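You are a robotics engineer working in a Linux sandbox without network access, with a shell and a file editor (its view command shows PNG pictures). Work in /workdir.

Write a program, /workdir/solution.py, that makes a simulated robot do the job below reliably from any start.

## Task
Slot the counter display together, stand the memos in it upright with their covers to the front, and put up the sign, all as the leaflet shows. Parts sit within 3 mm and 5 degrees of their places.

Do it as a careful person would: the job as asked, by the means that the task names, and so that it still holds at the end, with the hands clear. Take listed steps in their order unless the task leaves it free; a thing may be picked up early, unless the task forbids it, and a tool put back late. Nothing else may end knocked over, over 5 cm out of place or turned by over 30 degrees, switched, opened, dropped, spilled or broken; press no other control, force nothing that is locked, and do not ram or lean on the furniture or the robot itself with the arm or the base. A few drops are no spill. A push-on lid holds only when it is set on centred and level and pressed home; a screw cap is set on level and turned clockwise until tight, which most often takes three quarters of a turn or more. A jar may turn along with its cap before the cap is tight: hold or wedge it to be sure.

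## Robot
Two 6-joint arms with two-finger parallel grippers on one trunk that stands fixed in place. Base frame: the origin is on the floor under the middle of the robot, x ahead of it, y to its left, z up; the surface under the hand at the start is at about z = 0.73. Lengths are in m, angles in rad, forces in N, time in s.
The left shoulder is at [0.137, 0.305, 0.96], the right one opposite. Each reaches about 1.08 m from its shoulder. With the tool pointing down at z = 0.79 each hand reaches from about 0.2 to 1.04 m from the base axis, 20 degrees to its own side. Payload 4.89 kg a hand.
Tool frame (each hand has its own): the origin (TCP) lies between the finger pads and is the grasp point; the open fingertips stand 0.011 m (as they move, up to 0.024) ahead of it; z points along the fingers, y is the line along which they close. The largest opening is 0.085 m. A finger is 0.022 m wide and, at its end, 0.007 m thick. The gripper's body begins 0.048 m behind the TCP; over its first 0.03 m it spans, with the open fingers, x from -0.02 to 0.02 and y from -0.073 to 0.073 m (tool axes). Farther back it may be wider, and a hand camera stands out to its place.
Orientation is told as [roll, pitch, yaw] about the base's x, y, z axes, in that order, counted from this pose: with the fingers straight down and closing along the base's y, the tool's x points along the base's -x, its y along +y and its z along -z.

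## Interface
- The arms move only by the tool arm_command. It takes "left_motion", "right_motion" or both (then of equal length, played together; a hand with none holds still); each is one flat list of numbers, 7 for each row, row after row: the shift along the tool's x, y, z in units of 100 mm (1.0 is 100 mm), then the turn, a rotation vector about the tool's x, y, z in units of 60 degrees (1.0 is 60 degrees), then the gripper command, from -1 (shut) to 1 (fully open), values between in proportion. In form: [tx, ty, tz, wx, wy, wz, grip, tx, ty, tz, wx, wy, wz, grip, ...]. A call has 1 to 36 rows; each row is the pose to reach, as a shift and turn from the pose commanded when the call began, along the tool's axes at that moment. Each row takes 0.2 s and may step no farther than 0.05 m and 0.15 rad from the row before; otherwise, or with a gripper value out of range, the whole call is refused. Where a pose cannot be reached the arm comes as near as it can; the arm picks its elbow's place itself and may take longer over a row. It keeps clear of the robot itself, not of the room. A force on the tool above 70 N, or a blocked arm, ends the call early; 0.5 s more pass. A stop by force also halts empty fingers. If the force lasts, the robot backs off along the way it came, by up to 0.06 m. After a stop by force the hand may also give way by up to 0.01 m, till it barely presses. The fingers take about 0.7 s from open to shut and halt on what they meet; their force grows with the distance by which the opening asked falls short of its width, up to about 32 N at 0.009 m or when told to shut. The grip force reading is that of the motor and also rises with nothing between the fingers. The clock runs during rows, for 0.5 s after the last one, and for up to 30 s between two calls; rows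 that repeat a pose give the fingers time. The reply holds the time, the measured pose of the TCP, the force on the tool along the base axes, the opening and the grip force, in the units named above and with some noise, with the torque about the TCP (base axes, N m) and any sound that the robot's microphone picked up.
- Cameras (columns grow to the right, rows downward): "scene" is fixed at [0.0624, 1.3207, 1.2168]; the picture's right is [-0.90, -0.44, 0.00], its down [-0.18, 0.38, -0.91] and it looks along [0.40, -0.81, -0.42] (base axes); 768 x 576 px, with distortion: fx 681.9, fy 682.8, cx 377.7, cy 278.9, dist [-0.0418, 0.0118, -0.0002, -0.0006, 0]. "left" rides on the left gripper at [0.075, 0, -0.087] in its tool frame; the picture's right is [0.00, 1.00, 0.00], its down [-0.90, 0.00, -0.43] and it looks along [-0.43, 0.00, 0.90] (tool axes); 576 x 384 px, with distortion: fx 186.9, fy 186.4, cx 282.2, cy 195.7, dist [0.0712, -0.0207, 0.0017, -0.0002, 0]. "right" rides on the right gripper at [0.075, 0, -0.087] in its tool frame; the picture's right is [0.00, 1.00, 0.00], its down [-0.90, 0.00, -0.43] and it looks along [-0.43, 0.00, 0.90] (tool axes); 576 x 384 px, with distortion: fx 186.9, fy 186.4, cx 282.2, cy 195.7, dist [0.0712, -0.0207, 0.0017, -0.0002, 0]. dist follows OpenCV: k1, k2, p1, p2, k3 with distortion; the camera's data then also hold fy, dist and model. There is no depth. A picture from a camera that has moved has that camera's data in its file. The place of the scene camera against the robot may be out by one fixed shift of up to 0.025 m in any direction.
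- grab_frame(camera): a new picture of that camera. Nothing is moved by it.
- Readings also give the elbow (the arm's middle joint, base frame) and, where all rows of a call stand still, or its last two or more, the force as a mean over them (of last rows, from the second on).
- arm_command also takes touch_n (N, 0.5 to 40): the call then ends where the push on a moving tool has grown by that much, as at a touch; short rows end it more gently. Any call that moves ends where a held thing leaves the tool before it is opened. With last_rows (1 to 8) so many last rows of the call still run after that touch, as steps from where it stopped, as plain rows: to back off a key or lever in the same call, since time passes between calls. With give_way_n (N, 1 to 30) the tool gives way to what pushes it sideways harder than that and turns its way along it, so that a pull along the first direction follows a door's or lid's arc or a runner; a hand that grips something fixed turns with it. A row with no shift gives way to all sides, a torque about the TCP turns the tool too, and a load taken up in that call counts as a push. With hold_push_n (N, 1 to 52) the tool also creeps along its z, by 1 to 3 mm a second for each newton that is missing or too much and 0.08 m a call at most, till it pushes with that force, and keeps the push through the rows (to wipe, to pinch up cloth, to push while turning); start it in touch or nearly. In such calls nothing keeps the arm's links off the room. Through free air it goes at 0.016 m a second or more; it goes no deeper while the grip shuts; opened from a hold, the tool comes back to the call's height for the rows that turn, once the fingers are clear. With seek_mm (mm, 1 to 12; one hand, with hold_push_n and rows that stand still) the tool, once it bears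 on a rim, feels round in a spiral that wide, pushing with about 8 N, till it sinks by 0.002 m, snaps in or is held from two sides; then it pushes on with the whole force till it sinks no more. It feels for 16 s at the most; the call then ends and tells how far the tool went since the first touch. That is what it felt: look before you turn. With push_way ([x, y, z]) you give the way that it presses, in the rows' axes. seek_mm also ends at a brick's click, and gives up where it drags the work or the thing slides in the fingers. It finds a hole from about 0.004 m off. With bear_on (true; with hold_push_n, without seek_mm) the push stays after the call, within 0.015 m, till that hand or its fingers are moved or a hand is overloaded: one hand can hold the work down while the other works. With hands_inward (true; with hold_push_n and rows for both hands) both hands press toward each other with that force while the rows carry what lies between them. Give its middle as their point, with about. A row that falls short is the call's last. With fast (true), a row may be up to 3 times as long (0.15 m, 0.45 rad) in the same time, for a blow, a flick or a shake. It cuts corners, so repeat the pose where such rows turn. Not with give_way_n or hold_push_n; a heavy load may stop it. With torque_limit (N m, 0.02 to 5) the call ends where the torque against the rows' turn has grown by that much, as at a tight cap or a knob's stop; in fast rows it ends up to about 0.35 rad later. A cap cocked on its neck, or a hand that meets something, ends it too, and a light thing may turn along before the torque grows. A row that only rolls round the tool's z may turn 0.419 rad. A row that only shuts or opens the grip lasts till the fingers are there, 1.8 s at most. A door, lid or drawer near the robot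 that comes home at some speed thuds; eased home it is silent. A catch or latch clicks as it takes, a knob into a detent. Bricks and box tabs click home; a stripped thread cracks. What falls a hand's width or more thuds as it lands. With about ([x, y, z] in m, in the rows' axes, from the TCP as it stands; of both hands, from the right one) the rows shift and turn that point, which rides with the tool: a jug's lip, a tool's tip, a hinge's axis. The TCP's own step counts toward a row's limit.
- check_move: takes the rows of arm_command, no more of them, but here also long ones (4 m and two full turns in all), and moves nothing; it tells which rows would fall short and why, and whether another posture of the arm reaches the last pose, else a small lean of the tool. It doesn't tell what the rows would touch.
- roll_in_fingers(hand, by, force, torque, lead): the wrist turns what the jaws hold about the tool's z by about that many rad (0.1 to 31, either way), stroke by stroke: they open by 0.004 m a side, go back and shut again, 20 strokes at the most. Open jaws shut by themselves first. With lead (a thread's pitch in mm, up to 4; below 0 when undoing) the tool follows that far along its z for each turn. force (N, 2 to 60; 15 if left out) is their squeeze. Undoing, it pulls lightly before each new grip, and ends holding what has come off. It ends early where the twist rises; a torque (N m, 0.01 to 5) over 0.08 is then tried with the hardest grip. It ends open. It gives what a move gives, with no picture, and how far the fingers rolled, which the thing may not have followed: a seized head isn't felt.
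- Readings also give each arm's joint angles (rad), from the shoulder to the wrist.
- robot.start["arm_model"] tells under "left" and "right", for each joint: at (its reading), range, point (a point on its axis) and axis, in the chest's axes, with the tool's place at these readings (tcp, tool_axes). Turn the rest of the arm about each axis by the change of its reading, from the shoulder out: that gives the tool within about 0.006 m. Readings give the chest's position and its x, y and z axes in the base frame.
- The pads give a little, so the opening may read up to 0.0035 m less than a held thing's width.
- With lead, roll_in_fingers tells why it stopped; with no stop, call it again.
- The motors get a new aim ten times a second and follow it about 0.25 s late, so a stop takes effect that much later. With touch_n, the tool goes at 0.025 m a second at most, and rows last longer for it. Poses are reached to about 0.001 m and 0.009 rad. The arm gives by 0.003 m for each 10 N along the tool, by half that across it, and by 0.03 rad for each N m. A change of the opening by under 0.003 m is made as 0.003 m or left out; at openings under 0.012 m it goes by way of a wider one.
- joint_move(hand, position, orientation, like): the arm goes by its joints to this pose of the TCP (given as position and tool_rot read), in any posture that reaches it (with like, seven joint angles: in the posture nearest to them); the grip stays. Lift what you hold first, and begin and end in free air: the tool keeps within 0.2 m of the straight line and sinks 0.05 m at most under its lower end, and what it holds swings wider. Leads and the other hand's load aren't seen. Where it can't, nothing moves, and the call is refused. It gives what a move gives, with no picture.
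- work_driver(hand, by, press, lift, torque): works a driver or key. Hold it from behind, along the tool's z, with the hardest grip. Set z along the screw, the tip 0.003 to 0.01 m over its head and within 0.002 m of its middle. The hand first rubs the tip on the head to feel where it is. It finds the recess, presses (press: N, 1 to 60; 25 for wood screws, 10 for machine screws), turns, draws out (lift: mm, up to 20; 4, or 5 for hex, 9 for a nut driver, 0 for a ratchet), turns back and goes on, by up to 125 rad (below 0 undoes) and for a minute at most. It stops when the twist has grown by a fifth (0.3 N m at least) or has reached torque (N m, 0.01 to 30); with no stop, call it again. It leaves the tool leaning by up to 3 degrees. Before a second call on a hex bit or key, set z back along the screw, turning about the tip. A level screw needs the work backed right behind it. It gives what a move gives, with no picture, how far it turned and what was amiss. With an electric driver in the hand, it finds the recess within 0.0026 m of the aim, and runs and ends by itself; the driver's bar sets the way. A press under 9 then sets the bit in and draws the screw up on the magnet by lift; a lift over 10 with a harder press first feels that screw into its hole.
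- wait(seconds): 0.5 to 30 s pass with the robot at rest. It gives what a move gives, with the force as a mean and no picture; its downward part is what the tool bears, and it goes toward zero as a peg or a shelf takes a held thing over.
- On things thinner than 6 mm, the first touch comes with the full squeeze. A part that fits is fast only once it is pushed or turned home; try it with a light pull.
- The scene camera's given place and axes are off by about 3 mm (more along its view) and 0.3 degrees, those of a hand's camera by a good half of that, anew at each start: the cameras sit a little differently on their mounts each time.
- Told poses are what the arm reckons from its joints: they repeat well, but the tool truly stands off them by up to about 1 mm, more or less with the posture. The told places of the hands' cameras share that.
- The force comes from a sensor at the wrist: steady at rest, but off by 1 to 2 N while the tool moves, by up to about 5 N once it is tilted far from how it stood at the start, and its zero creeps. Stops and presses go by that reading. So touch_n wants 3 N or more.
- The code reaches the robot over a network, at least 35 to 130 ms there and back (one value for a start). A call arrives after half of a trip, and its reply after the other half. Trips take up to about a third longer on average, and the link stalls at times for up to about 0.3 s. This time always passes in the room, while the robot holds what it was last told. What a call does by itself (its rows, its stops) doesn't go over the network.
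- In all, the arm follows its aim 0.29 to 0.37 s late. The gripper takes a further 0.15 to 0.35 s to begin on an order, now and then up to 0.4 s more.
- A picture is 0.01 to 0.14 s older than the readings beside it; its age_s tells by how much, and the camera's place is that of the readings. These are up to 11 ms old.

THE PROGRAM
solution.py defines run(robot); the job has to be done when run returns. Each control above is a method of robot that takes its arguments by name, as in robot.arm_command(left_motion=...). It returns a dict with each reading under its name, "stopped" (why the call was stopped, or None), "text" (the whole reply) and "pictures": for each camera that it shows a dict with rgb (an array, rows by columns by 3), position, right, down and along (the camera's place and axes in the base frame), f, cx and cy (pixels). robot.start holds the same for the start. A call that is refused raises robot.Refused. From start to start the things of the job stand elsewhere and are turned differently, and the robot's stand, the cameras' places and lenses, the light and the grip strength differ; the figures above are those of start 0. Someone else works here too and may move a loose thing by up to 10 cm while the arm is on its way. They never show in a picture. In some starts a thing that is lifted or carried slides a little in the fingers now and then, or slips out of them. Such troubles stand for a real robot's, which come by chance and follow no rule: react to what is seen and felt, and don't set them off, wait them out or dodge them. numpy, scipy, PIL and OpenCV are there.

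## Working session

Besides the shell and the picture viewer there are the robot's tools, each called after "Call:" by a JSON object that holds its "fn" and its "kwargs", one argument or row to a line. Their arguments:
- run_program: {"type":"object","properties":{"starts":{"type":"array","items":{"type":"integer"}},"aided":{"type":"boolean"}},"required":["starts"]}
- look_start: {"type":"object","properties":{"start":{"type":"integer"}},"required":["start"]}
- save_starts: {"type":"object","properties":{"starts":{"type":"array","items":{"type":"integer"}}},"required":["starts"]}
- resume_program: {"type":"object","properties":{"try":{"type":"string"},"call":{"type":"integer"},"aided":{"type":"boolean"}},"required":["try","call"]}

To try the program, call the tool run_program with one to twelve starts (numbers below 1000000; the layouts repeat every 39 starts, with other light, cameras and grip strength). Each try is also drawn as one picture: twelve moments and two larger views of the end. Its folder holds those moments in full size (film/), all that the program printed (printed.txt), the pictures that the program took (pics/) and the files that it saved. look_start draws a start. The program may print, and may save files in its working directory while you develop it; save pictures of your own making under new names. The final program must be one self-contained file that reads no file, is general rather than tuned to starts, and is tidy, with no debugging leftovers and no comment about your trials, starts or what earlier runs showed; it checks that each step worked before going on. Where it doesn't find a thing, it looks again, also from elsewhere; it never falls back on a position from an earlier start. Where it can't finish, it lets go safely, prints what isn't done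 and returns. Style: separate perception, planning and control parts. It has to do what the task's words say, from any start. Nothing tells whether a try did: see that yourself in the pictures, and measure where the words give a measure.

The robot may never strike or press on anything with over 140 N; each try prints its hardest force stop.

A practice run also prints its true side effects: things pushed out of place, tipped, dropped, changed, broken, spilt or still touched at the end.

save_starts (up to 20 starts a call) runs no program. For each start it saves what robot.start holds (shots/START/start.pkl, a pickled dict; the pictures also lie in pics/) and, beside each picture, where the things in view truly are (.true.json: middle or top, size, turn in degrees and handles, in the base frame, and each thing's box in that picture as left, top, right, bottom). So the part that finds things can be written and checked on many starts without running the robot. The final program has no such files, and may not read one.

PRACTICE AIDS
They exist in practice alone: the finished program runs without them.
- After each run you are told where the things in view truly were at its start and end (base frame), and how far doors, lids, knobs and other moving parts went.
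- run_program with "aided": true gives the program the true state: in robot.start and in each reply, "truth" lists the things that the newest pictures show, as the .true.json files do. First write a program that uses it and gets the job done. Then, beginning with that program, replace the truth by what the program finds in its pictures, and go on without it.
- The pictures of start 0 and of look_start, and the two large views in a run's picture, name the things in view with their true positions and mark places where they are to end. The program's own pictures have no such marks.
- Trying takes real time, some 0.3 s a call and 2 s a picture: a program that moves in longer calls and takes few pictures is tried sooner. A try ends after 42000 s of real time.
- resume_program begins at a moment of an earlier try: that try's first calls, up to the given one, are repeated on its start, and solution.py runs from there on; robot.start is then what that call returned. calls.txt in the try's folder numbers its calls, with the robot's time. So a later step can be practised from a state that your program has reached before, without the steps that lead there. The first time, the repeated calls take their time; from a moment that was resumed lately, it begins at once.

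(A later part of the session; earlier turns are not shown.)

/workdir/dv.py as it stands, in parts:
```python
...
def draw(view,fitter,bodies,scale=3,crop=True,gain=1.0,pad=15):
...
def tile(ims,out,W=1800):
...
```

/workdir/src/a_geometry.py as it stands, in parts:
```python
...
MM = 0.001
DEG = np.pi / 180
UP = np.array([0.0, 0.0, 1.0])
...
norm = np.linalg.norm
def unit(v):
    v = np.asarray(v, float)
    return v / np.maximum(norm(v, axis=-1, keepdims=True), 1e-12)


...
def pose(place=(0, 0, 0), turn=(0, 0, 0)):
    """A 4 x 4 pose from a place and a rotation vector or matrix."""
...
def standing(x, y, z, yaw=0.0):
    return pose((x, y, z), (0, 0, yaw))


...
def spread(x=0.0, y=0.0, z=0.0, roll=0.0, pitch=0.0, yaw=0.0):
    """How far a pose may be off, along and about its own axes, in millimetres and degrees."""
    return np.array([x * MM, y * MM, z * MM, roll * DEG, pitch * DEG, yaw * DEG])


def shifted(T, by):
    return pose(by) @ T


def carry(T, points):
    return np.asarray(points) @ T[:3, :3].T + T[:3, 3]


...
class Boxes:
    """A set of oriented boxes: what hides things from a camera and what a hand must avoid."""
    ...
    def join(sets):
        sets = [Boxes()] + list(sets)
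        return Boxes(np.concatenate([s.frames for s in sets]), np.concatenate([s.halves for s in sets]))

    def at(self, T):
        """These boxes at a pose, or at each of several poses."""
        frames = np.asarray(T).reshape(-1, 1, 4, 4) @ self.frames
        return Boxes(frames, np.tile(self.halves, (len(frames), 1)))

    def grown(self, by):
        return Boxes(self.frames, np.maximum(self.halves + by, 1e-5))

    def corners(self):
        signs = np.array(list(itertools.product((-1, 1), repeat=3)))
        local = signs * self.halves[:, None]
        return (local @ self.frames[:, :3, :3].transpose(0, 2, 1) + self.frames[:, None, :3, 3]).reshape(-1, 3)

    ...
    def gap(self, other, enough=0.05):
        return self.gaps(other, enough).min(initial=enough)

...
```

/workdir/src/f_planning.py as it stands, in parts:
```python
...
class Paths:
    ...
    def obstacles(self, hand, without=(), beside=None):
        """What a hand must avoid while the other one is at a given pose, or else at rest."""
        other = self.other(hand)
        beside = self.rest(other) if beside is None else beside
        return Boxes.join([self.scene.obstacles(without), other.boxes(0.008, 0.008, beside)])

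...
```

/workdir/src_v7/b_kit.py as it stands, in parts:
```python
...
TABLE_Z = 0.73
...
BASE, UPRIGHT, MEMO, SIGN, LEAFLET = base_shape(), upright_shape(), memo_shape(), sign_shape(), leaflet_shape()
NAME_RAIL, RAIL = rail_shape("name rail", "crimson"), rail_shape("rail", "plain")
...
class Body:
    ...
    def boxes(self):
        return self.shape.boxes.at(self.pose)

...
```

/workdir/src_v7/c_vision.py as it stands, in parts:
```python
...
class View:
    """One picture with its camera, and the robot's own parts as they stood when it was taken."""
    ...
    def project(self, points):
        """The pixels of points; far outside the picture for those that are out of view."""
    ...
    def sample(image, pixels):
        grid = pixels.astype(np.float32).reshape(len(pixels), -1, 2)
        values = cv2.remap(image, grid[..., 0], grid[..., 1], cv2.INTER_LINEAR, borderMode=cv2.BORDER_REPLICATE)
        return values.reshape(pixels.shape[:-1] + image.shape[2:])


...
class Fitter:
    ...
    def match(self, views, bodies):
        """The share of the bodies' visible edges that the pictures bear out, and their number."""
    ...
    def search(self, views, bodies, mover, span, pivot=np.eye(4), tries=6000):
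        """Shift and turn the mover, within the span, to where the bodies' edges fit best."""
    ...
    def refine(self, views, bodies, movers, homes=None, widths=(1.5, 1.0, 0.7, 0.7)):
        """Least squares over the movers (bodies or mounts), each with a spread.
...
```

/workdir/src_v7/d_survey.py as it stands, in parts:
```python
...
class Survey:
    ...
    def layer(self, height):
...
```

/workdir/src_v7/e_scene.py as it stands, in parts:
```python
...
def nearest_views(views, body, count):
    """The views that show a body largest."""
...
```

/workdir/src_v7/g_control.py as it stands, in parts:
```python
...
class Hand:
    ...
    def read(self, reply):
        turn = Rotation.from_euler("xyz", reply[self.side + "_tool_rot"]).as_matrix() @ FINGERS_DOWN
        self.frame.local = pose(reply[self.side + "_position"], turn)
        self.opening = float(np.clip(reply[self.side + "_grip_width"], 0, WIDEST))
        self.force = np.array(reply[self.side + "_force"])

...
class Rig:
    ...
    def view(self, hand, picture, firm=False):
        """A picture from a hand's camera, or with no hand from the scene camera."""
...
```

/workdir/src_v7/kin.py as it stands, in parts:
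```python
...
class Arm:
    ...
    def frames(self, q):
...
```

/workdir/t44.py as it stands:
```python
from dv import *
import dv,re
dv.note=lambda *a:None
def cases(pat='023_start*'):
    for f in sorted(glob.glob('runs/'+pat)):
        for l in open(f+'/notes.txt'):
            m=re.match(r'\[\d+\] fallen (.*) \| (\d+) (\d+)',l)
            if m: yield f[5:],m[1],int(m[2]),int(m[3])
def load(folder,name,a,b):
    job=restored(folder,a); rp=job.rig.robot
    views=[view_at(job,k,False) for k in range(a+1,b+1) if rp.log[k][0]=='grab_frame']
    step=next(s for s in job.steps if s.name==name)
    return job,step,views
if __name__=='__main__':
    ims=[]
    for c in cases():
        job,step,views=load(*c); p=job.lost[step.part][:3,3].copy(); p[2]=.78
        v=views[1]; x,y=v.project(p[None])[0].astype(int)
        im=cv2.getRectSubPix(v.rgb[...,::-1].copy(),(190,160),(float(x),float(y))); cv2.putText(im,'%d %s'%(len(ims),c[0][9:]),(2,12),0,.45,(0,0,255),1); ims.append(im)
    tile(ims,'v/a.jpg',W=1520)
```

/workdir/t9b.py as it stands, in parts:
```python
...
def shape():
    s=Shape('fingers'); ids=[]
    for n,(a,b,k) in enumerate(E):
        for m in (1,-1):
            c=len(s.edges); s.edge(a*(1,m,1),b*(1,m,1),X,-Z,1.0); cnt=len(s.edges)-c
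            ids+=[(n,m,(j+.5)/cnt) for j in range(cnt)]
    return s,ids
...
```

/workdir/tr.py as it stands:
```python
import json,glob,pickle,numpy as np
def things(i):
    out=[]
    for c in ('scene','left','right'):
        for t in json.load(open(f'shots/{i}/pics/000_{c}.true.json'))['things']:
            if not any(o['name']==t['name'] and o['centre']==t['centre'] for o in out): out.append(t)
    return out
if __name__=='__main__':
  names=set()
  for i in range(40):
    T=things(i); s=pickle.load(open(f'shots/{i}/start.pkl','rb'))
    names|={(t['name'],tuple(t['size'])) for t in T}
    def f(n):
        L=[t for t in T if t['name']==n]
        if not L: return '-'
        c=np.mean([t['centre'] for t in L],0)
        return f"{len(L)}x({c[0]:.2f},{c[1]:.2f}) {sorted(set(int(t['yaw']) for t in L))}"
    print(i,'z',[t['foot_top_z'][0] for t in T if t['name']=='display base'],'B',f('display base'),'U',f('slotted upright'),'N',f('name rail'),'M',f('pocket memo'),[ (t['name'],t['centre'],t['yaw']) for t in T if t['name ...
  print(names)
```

```bash
cd /workdir && cp -r src src_v8
cat > t45.py <<'E'
from t44 import *
import time
from numpy.lib.stride_tricks import sliding_window_view as swv
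COL={UPRIGHT:'birch',NAME_RAIL:'crimson',RAIL:'plain',SIGN:'yellow'}
class Survey2(Survey):
    def __init__(s,views,low,high,hiding):
        super().__init__(views,low,high); s.hiding=hiding
        s.views=views
    def _looks(s,view,points):
        old=view.robot_boxes; view.robot_boxes=Boxes.join([old,s.hiding])
        r=super()._looks(view,points); view.robot_boxes=old; return r
def lying(shape,floors):
    mid=pose(-shape.boxes.corners().mean(0)); L=[]
    for side,tilt in itertools.product((0,90),range(0,360,6)):
        T=pose(turn=tilt*DEG*X)@pose(turn=side*DEG*Y)@mid; z=shape.boxes.at(T).corners()[:,2]
        if np.ptp(z)<.135: L+=[shifted(T,(f-z.min())*UP) for f in floors]
    return L
def cands(sv,shape,colour,floors,obst,count=25):
    C=sv.CELL; pad=42; rng=np.random.default_rng(0)
    levels=int((0.135+max(floors))/C)+2
    vol={n:swv(np.pad([sv.layer(k*C)[n] for k in range(levels)],((0,0),(pad,pad),(pad,pad))),tuple(sv.size),(1,2)) for n in ('cos','sin',colour)}
    bx=shape.boxes; k=rng.choice(len(bx.halves),20,p=bx.halves.prod(1)/bx.halves.prod(1).sum()); k=k*0+1 if shape is SIGN else k
    inner=bx.frames[k,:3,3]+bx.halves[k]*rng.uniform(-.9,.9,(20,3))
    found=[]
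    for T in lying(shape,floors):
        E=shape.edges; D=E[:,1:]@T[:3,:3].T; ok=(D[:,1:,2].max(1)>0.3)&(abs(D[:,0,2])<.7)
        idx=np.nonzero(ok)[0]; idx=idx[np.linspace(0,len(idx)-1,30).astype(int)]
        P=carry(T,np.r_[E[idx,0],inner]); ang=np.arctan2(D[idx,0,1],D[idx,0,0])
        for yaw in np.arange(0,360,4)*DEG:
            i,j,l=(np.round(carry(standing(0,0,0,yaw),P)/C).astype(int)+(pad,pad,0)).T
            sc=sum(np.tensordot(np.float32(f(2*(ang+yaw))/30),vol[n][l[:30],i[:30],j[:30]],1) for n,f in (('cos',np.cos),('sin',np.sin)))
            sc+=WC[shape]*vol[colour][l[30:],i[30:],j[30:]].mean(0)
            pk=np.argwhere((sc==cv2.dilate(sc,np.ones((7,7))))&(sc>.8*sc.max()))
            found+=[(sc[tuple(at)],*(sv.low+at*C),yaw,T) for at in pk]
    found.sort(key=lambda e:-e[0]); best=[]
    cs=shape.boxes.corners()
    for sc,x,y,yaw,T in found[:6000]:
        T=standing(x,y,TABLE_Z,yaw)@T; c=carry(T,cs)
        if all(norm(c-b[2],axis=1).max()>.015 for b in best) and -0.007<shape.boxes.at(T).gap(obst,.02)<(1 if c[:,2].min()<TABLE_Z+.003 else .006):
            best.append((sc,T,c))
            if len(best)==count: break
    return best,inner
WC={MEMO:.5,UPRIGHT:.3,NAME_RAIL:.5,RAIL:.1,SIGN:.3}
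def find(job,step,views):
    sc=job.scene; part=step.part; spot=job.lost[part][:2,3]; obst=sc.obstacles()
    t=time.time()
    sv=Survey2(views,spot-.22,spot+.22,obst.grown(.002)); colour=part.colour or COL[part.shape]
    floors=(0,step.origin[0].shape.boxes.corners()[:8,2].max())
    best,inner=cands(sv,part.shape,colour,floors,obst); t1=time.time()-t
    part.parent=None; piv=pose(part.shape.boxes.corners().mean(0)); R=[]
    for s,part.local,c in best:
        near=nearest_views(views,part,4)
        sc.fitter.search(near,[part],part,spread(6,6,6,5,3,4),piv,tries=4000)
        sc.fitter.refine(views,[part],{part:spread(3,3,3,3,3,3)})
        m=sc.fitter.match(views,[part]); R.append((m.share+.5*s,m,s,part.local,part.boxes.gap(obst)))
    R.sort(key=lambda e:-e[0]); part.local=R[0][3]
    print('%.0f+%.0fs'%(t1,time.time()-t-t1),*['%.2f/%d/%.2f/g%.0f'%(*r[1],r[2],r[4]*1000) for r in R[:5]],flush=True)
    return R
if __name__=='__main__':
    C=list(cases()); out={}
    for n in map(int,sys.argv[1:]):
        job,step,views=load(*C[n]); print(n,C[n][:2],end=' ')
        R=find(job,step,views); pickle.dump([(r[0],tuple(r[1]),*r[2:]) for r in R],open('v/f%d.pkl'%n,'wb'))
        ims=[draw(v,job.scene.fitter,[step.part],scale=2,pad=25) for v in views[1:4:2]]
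        ims=[cv2.resize(im,None,fx=190/max(im.shape),fy=190/max(im.shape),interpolation=cv2.INTER_AREA) for im in ims]
        im=np.hstack([cv2.copyMakeBorder(i,0,190-i.shape[0],0,190-i.shape[1],0) for i in ims]); cv2.putText(im,'%d %.2f'%(n,R[0][1][0]),(2,12),0,.45,(0,0,255),1); cv2.imwrite('v/f%d.png'%n,im)
E
export OMP_NUM_THREADS=1 OPENBLAS_NUM_THREADS=1; (timeout 550 python3 t45.py 0 1 2 3 > o1.txt 2>&1 &  timeout 550 python3 t45.py 4 5 6 7 > o2.txt 2>&1; wait); cat o1.txt o2.txt
```

```text
bash:  2335 Killed                     timeout 550 python3 t45.py 4 5 6 7 > o2.txt 2>&1
```

```bash
cd /workdir && ps aux --sort=-%mem | head -5; free -m; cat > t46.py <<'E'
from t45 import *
C=list(cases()); t=time.time(); job,step,views=load(*C[0]); print(time.time()-t,len(views),flush=True)
sc=job.scene; part=step.part; spot=job.lost[part][:2,3]; obst=sc.obstacles()
sv=Survey2(views,spot-.22,spot+.22,obst.grown(.002)); print(sv.size); t=time.time(); sv.layer(0.01); print(time.time()-t,flush=True)
print(len(lying(MEMO,(0,.03))))
V=swv(np.zeros((43,194,194),np.float32),tuple(sv.size),(1,2)); print(V.shape)
k=np.arange(30); t=time.time(); a=V[k,k,k]; print(a.shape,time.time()-t)
E
timeout 100 python3 t46.py
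```

```text
USER       PID %CPU %MEM    VSZ   RSS TTY      STAT START   TIME COMMAND
root         1  0.6  0.3  67708 14968 ?        S<Ll Jan01   4:30 /process_api --firecracker-init --addr 0.0.0.0:2024 --max-ws-buffer-size 32768 --block-local-connections --log-vsock-port 5002 --control-vsock-port 5001 --listen-vsock-port 2024 --tcp-readiness-only --auth-required
agent     2356  0.0  0.1   7112  4224 ?        R    05:32   0:00 ps aux --sort=-%mem
agent      448  0.0  0.0   6296  3824 ?        Ss   Jan01   0:01 bash /dev/fd/3
               total        used        free      shared  buff/cache   available
Mem:            3984         239        3842          13          54        3745
Swap:              0           0           0
0.13697409629821777 6
[110 110]
0.13701248168945312
240
(43, 85, 85, 110, 110)
(30, 110, 110) 0.008714437484741211
```

```bash
cd /workdir && python3 - <<'E'
s=open('t45.py').read()
a=s.index("    vol={n:swv"); b=s.index("    bx=shape.boxes")
s=s[:a]+"""    cos,sin,col=(np.array([sv.layer(k*C)[n] for k in range(levels)]) for n in ('cos','sin',colour))
    vol=np.array([(cos*np.cos(t)+sin*np.sin(t))/30 for t in np.arange(12)*np.pi/6]+[col*WC[shape]/20])
    vol=swv(np.pad((vol*10000).astype(np.int16),((0,0),(0,0),(pad,pad),(pad,pad))),tuple(sv.size),(2,3))
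"""+s[b:]
a=s.index("            sc=sum(np.tensordot"); b=s.index("    found.sort")
s=s[:a]+"""            look=np.r_[np.round((ang+yaw)/(15*DEG)).astype(int)%12,[12]*20]
            sc=vol[look,l,i,j].sum(0,dtype=np.int16)
            at=np.array(np.unravel_index(sc.argmax(),sc.shape))
            found.append((sc.max()/1e4,*(sv.low+at*C),yaw,T))
"""+s[b:]
open('t45.py','w').write(s)
E
export OMP_NUM_THREADS=1 OPENBLAS_NUM_THREADS=1; (timeout 550 python3 t45.py 0 1 2 3 > o1.txt 2>&1 &  timeout 550 python3 t45.py 4 5 6 7 > o2.txt 2>&1; wait); cat o1.txt o2.txt
```

```text
bash:  2382 Killed                     timeout 550 python3 t45.py 4 5 6 7 > o2.txt 2>&1
```

```bash
cd /workdir && python3 - <<'E'
s=open('t45.py').read()
s=s.replace("        sc.fitter.search(near,[part],part,spread(6,6,6,5,3,4),piv,tries=4000)\n","        for span in (spread(6,0,6,0,4,0),spread(0,6,0,5,0,4)): sc.fitter.search(near,[part],part,span,piv,tries=800)\n")
open('t45.py','w').write(s)
E
export OMP_NUM_THREADS=1 OPENBLAS_NUM_THREADS=1; ulimit -v 1800000; (timeout 550 python3 t45.py 0 1 2 3 > o1.txt 2>&1 &  timeout 550 python3 t45.py 4 5 6 7 > o2.txt 2>&1; wait); cat o1.txt o2.txt
```

```text
0 ('023_start10', 'orange memo of row 1') 5+1s 0.70/737/0.72/g-4 0.64/676/0.81/g-4 0.63/658/0.75/g-5 0.63/625/0.74/g-5 0.55/523/0.76/g-6
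1 ('023_start10', 'upright 1') 4+1s 0.35/551/0.64/g50 0.34/504/0.61/g50 0.30/469/0.63/g50 0.32/934/0.60/g-2 0.31/1028/0.60/g-1
2 ('023_start10', 'name rail') 3+1s 0.41/1069/0.96/g-8 0.41/1069/0.93/g-8 0.46/1073/0.81/g-12 0.47/1411/0.76/g-2 0.46/1387/0.77/g2
3 ('023_start10', 'teal memo of row 1') 4+1s 0.79/542/1.26/g7 0.79/547/1.23/g7 0.77/573/1.26/g2 0.77/584/1.23/g2 0.78/544/1.15/g7
4 ('023_start10', 'sign') 5+1s 0.75/856/0.68/g1 0.75/856/0.65/g1 0.60/845/0.60/g-0 0.56/890/0.65/g6 0.53/863/0.62/g-0
5 ('023_start13', 'orange memo of row 1') 4+1s 0.59/481/0.82/g-5 0.52/561/0.75/g-9 0.55/527/0.69/g-8 0.53/611/0.73/g-1 0.52/561/0.74/g-6
6 ('023_start13', 'upright 1') 4+1s 0.43/177/0.65/g-22 0.38/179/0.68/g-2 0.41/173/0.61/g-12 0.38/196/0.66/g-5 0.32/695/0.70/g3
7 ('023_start13', 'name rail') 3+2s 0.59/1214/0.74/g-2 0.53/1215/0.77/g-1 0.52/1216/0.77/g-1 0.48/1198/0.72/g-2 0.44/1306/0.74/g-0
```

```bash
cd /workdir && export OMP_NUM_THREADS=1 OPENBLAS_NUM_THREADS=1; ulimit -v 1800000; (timeout 550 python3 t45.py $(seq 8 23) > o1.txt 2>&1 &  timeout 550 python3 t45.py $(seq 24 38) > o2.txt 2>&1; wait); cat o1.txt o2.txt | cut -c1-110; cat > t47.py <<'E'
from dv import *
tile([cv2.imread('v/f%d.png'%int(n)) for n in sys.argv[1:]],'v/a.jpg',W=1900)
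E
python3 t47.py $(seq 0 19)
```

```text
8 ('023_start13', 'teal memo of row 1') 5+1s 0.62/617/0.82/g-6 0.58/639/0.88/g-4 0.63/572/0.66/g-6 0.50/621/0.
9 ('023_start13', 'sign') 4+1s 0.45/442/0.55/g-2 0.39/432/0.54/g-10 0.31/1025/0.63/g50 0.28/1010/0.63/g50 0.28
10 ('023_start2', 'orange memo of row 1') 4+1s 0.75/624/0.57/g-5 0.62/641/0.70/g-8 0.61/623/0.72/g-5 0.55/653/
11 ('023_start2', 'upright 1') 4+1s 0.74/1253/0.80/g1 0.67/1218/0.59/g-4 0.40/1252/0.64/g9 0.39/695/0.63/g-13 
12 ('023_start2', 'name rail') 3+2s 0.75/1114/1.21/g-1 0.75/1114/1.20/g-1 0.64/1282/0.97/g-1 0.65/1122/0.92/g-
13 ('023_start2', 'teal memo of row 1') 4+1s 0.77/638/1.25/g0 0.78/633/1.18/g0 0.79/601/1.05/g-1 0.77/638/1.07
14 ('023_start2', 'sign') 4+1s 0.51/837/0.61/g5 0.48/1010/0.63/g11 0.45/325/0.65/g-6 0.44/318/0.61/g-5 0.43/10
15 ('023_start23', 'orange memo of row 1') 4+1s 0.82/588/0.85/g-5 0.79/643/0.86/g-6 0.80/647/0.81/g-6 0.66/556
16 ('023_start23', 'upright 1') 4+1s 0.72/904/0.62/g0 0.50/682/0.64/g-12 0.47/949/0.71/g4 0.37/1050/0.61/g3 0.
17 ('023_start23', 'name rail') 4+2s 0.74/1030/0.69/g-3 0.67/1033/0.73/g-5 0.57/1181/0.85/g-1 0.63/1074/0.71/g
18 ('023_start23', 'teal memo of row 1') 4+1s 0.80/655/0.81/g-5 0.81/690/0.78/g-5 0.82/690/0.77/g-5 0.79/668/0
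19 ('023_start23', 'sign') 4+1s 0.49/1165/0.65/g12 0.43/1015/0.60/g-0 0.41/1055/0.61/g8 0.38/1178/0.62/g16 0.3
20 ('023_start27', 'orange memo of row 1') 5+1s 0.84/474/0.75/g-3 0.47/486/0.84/g1 0.41/527/0.81/g-1 0.42/539/
21 ('023_start27', 'upright 1') 4+2s 0.32/648/0.80/g-4 0.32/656/0.78/g-3 0.35/716/0.69/g6 0.32/635/0.72/g-1 0.
22 ('023_start27', 'teal memo of row 1') 4+1s 0.77/417/0.90/g-1 0.78/419/0.83/g-2 0.68/442/0.85/g2 0.62/419/0.
23 ('023_start27', 'sign') 4+1s 0.58/642/0.66/g-9 0.41/749/0.59/g-10 0.33/951/0.66/g-9 0.34/577/0.59/g-11 0.35
24 ('023_start31', 'orange memo of row 1') 5+1s 0.84/441/0.89/g1 0.86/526/0.81/g-1 0.83/507/0.81/g-1 0.84/440/
25 ('023_start31', 'upright 1') 5+1s 0.49/275/0.77/g-3 0.40/366/0.83/g-3 0.43/288/0.76/g-3 0.41/259/0.78/g-3 0
26 ('023_start31', 'name rail') 4+1s 0.76/974/1.27/g-0 0.76/974/1.27/g-0 0.62/952/0.94/g-1 0.59/902/0.93/g-3 0
27 ('023_start31', 'teal memo of row 1') 4+1s 0.77/695/1.17/g1 0.77/690/1.15/g1 0.68/617/1.20/g2 0.76/695/0.95
28 ('023_start31', 'sign') 4+1s 0.54/967/0.62/g8 0.53/759/0.61/g6 0.41/1032/0.57/g7 0.33/492/0.62/g35 0.31/550
29 ('023_start6', 'orange memo of row 1') 5+1s 0.64/734/0.72/g-4 0.66/725/0.65/g-5 0.58/713/0.74/g-5 0.47/703/
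30 ('023_start6', 'upright 1') 4+1s 0.39/713/0.68/g-6 0.30/690/0.71/g-6 0.34/773/0.64/g0 0.31/825/0.64/g4 0.30
31 ('023_start6', 'name rail') 3+2s 0.84/972/0.95/g1 0.84/972/0.87/g1 0.83/969/0.85/g0 0.45/956/0.83/g-1 0.39/
32 ('023_start6', 'teal memo of row 1') 4+1s 0.66/613/0.68/g-6 0.48/627/0.79/g-7 0.49/691/0.72/g-5 0.45/639/0.
33 ('023_start6', 'sign') 5+1s 0.48/430/0.62/g-9 0.43/1005/0.70/g18 0.44/371/0.61/g-5 0.44/920/0.60/g-4 0.41/6
34 ('023_start8', 'orange memo of row 1') 4+1s 0.73/651/0.90/g-6 0.77/672/0.80/g-6 0.77/671/0.79/g-6 0.73/650/
35 ('023_start8', 'upright 1') 4+2s 0.31/991/0.56/g-7 0.30/1029/0.57/g-1 0.26/1117/0.56/g3 0.25/1037/0.55/g-4 
36 ('023_start8', 'rail 1') 3+2s 0.59/656/0.52/g-8 0.53/913/0.57/g-13 0.51/929/0.62/g-8 0.51/942/0.61/g-12 0.4
37 ('023_start8', 'teal memo of row 1') 5+1s 0.77/689/1.25/g0 0.77/679/1.25/g0 0.76/718/1.26/g-1 0.77/728/1.21
38 ('023_start8', 'sign') 5+1s 0.69/977/0.76/g1 0.70/976/0.73/g1 0.57/993/0.66/g4 0.54/939/0.60/g5 0.53/942/0.
```

View /workdir/v/a.jpg

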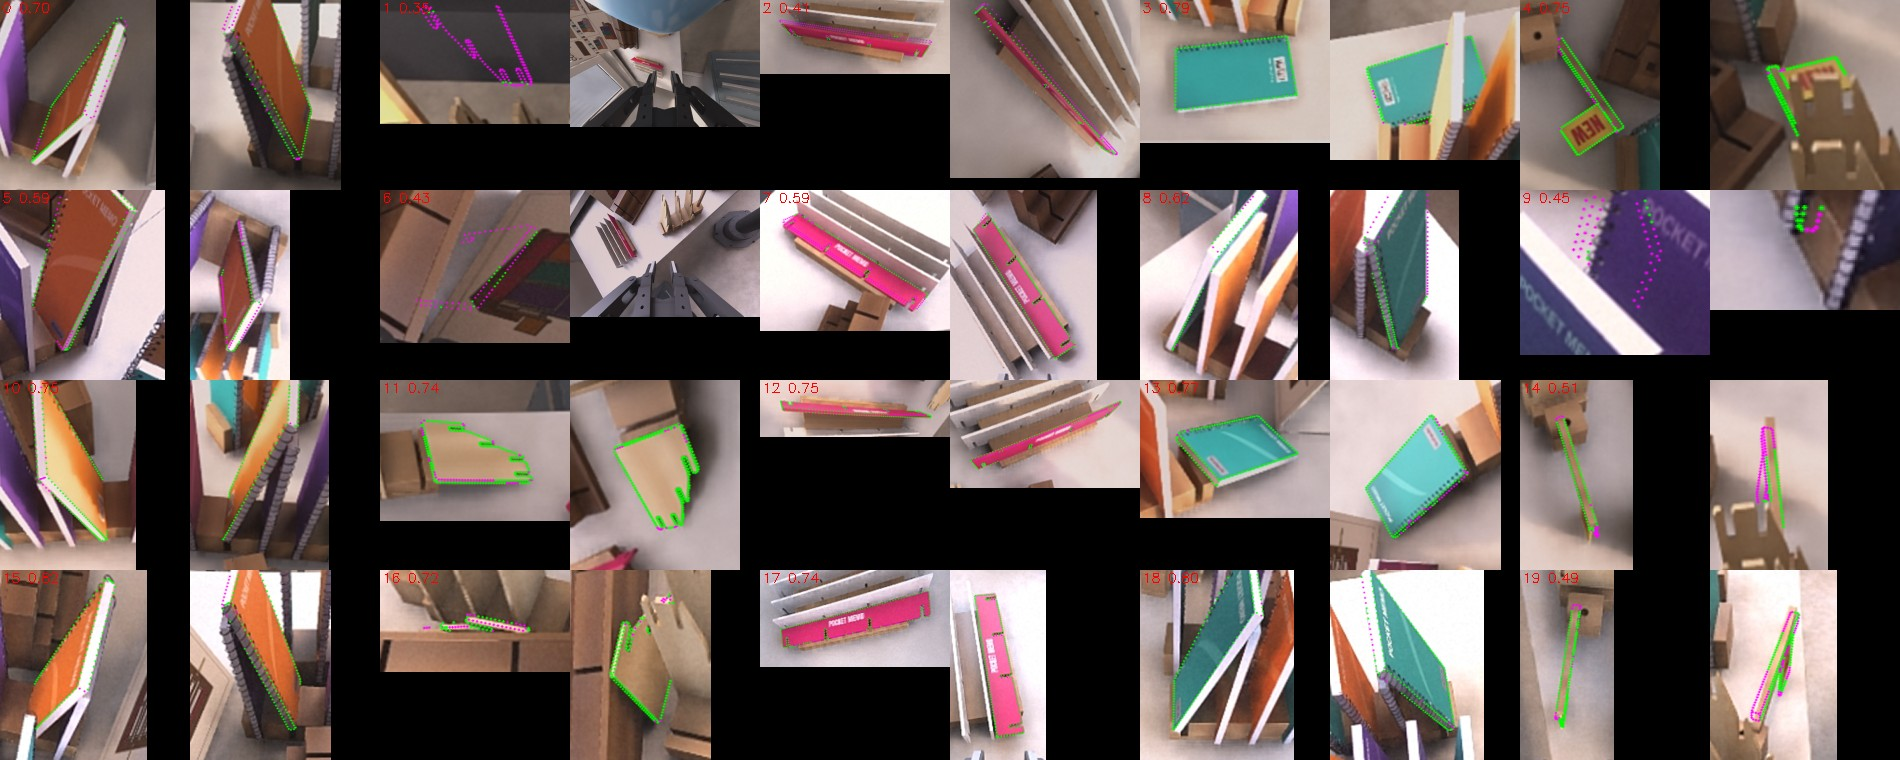

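```bash
cd /workdir && cat > t48.py <<'E'
from t44 import *
C=list(cases()); ims=[]
for n in (3,13,22,24,27,37,18,15,20):
    job,step,views=load(*C[n]); T=pickle.load(open('v/f%d.pkl'%n,'rb'))[0][3]
    c=carry(T,[0,0,.06]); v=max(views[:5],key=lambda v:abs(unit(v.pose[:3,3]-c)@T[:3,1])/norm(v.pose[:3,3]-c)); side=np.sign((v.pose[:3,3]-c)@T[:3,1])
    x,z=np.meshgrid(np.arange(-50,50,.6)*-side,np.arange(137,-10,-.6)); P=carry(T,np.stack([x,0*x+4*side,z],-1)*MM)
    im=View.sample(v.rgb,v.project(P))[...,::-1].copy(); cv2.putText(im,'%d %s'%(n,'B' if side>0 else 'F'),(2,12),0,.45,(0,0,255),1); ims.append(im)
tile([cv2.imread('v/f%d.png'%int(n)) for n in range(20,39)]+ims,'v/a.jpg',W=1900)
E
python3 t48.py
```

```text
(no output)
```

View /workdir/v/a.jpg

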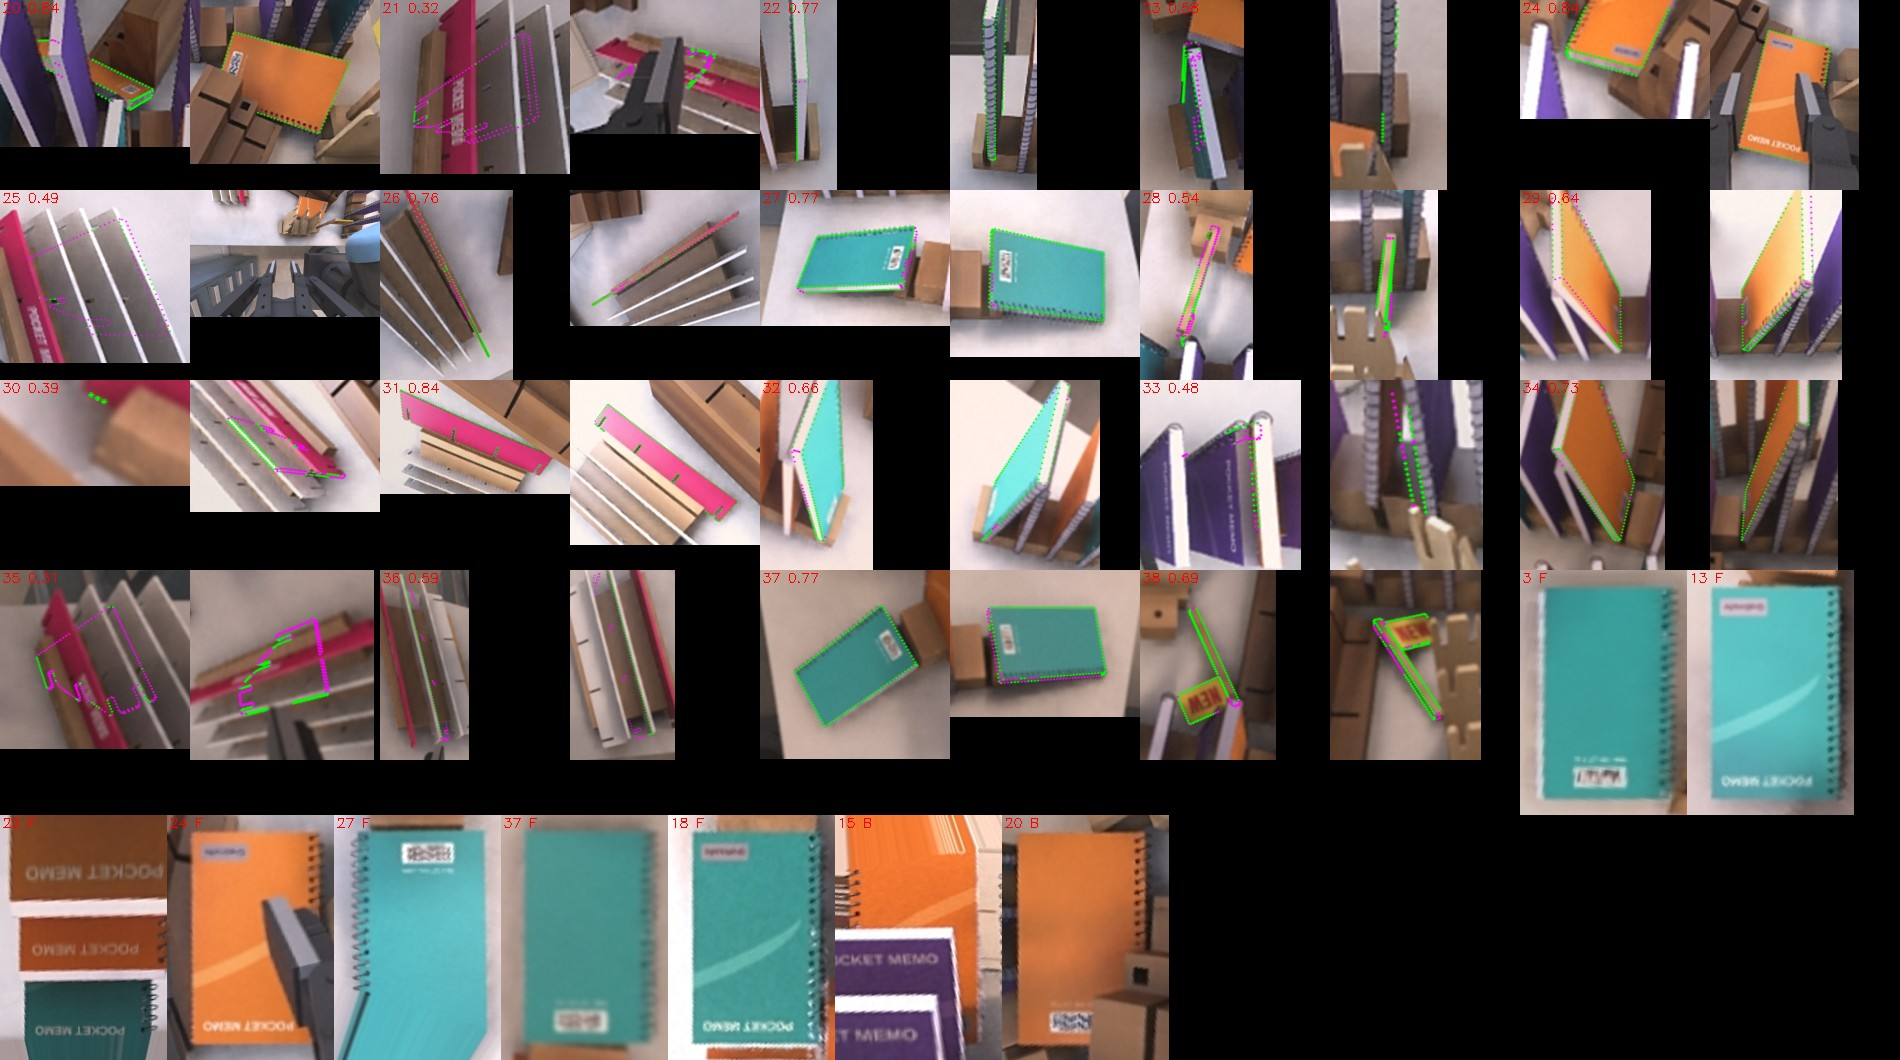

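```bash
cd /workdir && cat > t49.py <<'E'
from t44 import *
C=list(cases()); ims=[]
for n in (1,6,21,25,30,35,36,9,23,33):
    job,step,views=load(*C[n]); log=job.rig.robot.log; st=step.origin[0]
    if n==1: print([t for t in log[C[n][3]][2]['truth'] if 'upright' in t['name']][0])
    p=job.lost[step.part][:3,3].copy(); p[2]=.8
    for v in (views[0],views[2]):
        x,y=v.project(p[None])[0].astype(int)
        im=cv2.getRectSubPix(v.rgb[...,::-1].copy(),(125,125),(float(x),float(y))); im=cv2.resize(im,None,fx=1.5,fy=1.5,interpolation=cv2.INTER_CUBIC); cv2.putText(im,'%d'%n,(2,12),0,.45,(0,0,255),1); ims.append(im)
tile(ims,'v/a.jpg',W=1890)
E
python3 t49.py
```

```text
{'name': 'slotted upright', 'centre': [0.329, 0.583, 0.8], 'size': [0.004, 0.073, 0.106], 'yaw': -87.0, 'tilt': 27, 'foot_top_z': [0.752, 0.848]}
```

View /workdir/v/a.jpg

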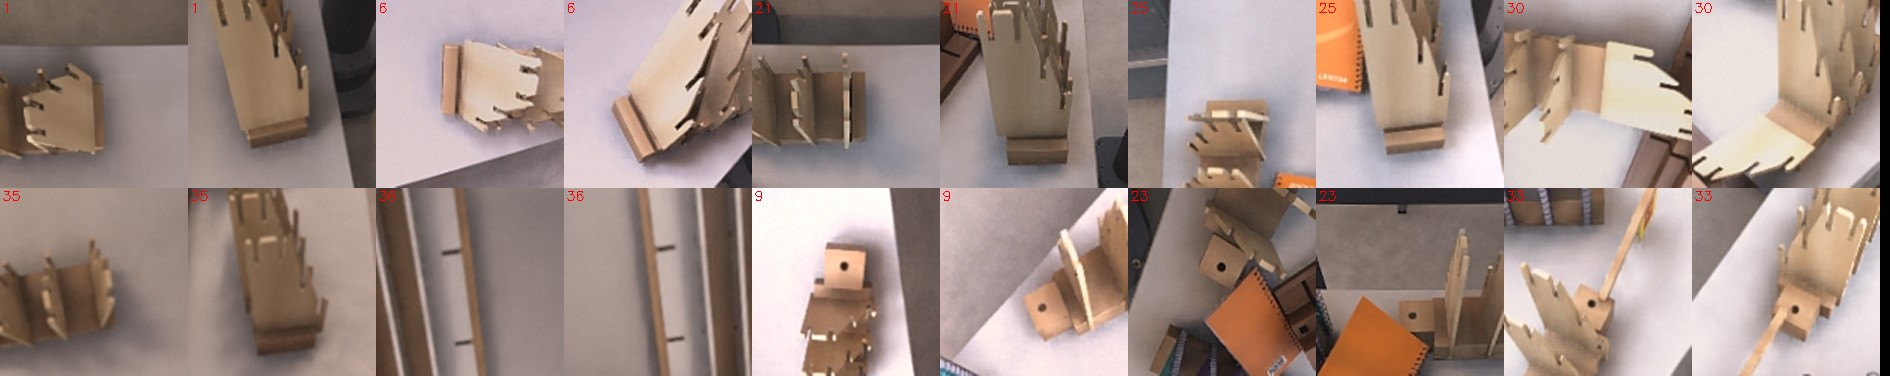

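```bash
cd /workdir && grep -h -A9 DROP runs/0[12]*/notes.txt --with-filename 2>/dev/null | grep -v 023_ | grep -E "DROP|locate" | cut -c1-170 | tail -24; grep -c . runs/022_start306/notes.txt; python3 - <<'E'
from tr import things
print([t for t in things(0) if 'memo' in t['name']][0])
E
```

```text
runs/016_start219/notes.txt:[228] DROP upright [608.    -0.81 771.61   0.16  -0.09 -70.  ]
runs/016_start219/notes.txt-[237] locate upright 0.44 0.50 [ 1.89  0.29  1.94 -1.04  0.72  0.08] 0.50/179 0.44/197 0.69/187
runs/016_start219/notes.txt:[342] DROP rail [996.64 220.58 772.4   -0.    -0.   -19.77]
runs/016_start219/notes.txt-[351] locate rail 0.66 0.62 [ 0.6  -0.55  0.19 -0.22  0.02 -0.02] 0.58/190 0.56/190 0.86/191
runs/017_start249/notes.txt:[121] DROP upright [703.08 106.24 771.6    0.16  -0.09 -69.5 ]
runs/017_start249/notes.txt-[128] locate upright 0.61 0.58 [ 1.73 -0.73  0.14  1.03 -0.09  0.06] 0.62/170 0.55/185 0.67/171
runs/017_start249/notes.txt:[840] DROP memo [ 636.85 -112.81  979.53    6.75   18.75 -119.97]
runs/017_start249/notes.txt-[847] locate memo 0.14 -0.78 [ 0.57  0.05  0.07  0.35  0.01 -0.17] 0.06/113 0.08/114 0.26/143
runs/017_start249/notes.txt-[852] locate memo 0.29 0.25 0.25 0.21 0.13 0.22 [-0.91 -0.39  1.73 -1.61 -0.16 -0.59] 0.01/11 0.31/94 0.30/92
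runs/017_start249/notes.txt-[859] locate memo 0.15 -0.78 [ 0.94 -0.    0.07  0.28  0.02 -0.07] 0.07/114 0.08/114 0.27/143
runs/021_start249/notes.txt:[3] DROP memo [ 671.98 -150.92  863.58   -0.34    0.39 -136.78]
runs/021_start249/notes.txt-[10] locate memo 0.14 -0.79 [ 0.5   0.01  0.06  0.2   0.02 -0.01] 0.06/113 0.05/114 0.29/143
runs/021_start249/notes.txt-[15] locate memo 0.27 0.37 0.23 0.33 0.12 0.33 [-0.62  9.08  1.67  5.73  0.04 -0.21] 0.00/10 0.33/116 0.52/118
runs/021_start249/notes.txt-[19] locate memo 0.42 0.41 0.23 0.24 0.15 0.24 [-0.29 -0.05 -0.16  0.01 -0.25  1.04] 0.24/120 0.51/97 0.53/113
runs/022_start282/notes.txt:[750] DROP memo [ 529.62 -227.97  771.43   -0.2     0.48 -137.17]
runs/022_start282/notes.txt-[757] locate memo 0.78 0.76 [ 1.76  0.28  0.17 -0.08  0.03  0.06] 0.81/112 0.65/114 0.86/143
runs/022_start287/notes.txt:[270] DROP name rail [935.79  85.89 844.51  -0.29   0.08 -56.44]
runs/022_start287/notes.txt-[277] locate name rail 0.79 0.75 [-0.01  0.47 -0.08 -0.05  0.01 -0.06] 0.73/190 0.78/190 0.85/201
runs/022_start306/notes.txt:[192] DROP upright [701.37  97.94 881.78  -0.06  -0.11 -57.27]
runs/022_start306/notes.txt-[199] locate upright 0.47 0.41 [-1.71 -0.17  0.   -1.11  0.3   0.17] 0.42/214 0.42/199 0.59/180
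runs/022_start306/notes.txt:[732] DROP memo [ 477.32 -289.3   823.43    0.04    0.01 -142.21]
runs/022_start306/notes.txt-[739] locate memo 0.13 -0.50 [ 1.23  0.72 -0.01  0.25 -0.   -0.38] 0.12/111 0.24/47 0.10/107
runs/022_start306/notes.txt-[744] locate memo 0.31 -0.48 0.27 -0.52 0.38 -0.07 [-0.61 -1.88 13.13 -1.7  -0.04 -0.15] 0.63/124 0.39/101 0.22/125
runs/022_start306/notes.txt-[751] locate memo 0.16 -0.19 [ 1.23  0.61 -0.01  0.21 -0.03 -0.43] 0.17/68 0.26/47 0.11/108
670
{'name': 'pocket memo', 'centre': [0.476, 0.274, 0.799], 'size': [0.081, 0.008, 0.127], 'yaw': -99.0, 'tilt': 0, 'foot_top_z': [0.736, 0.863], 'box': [418, 189, 447, 262]}
```

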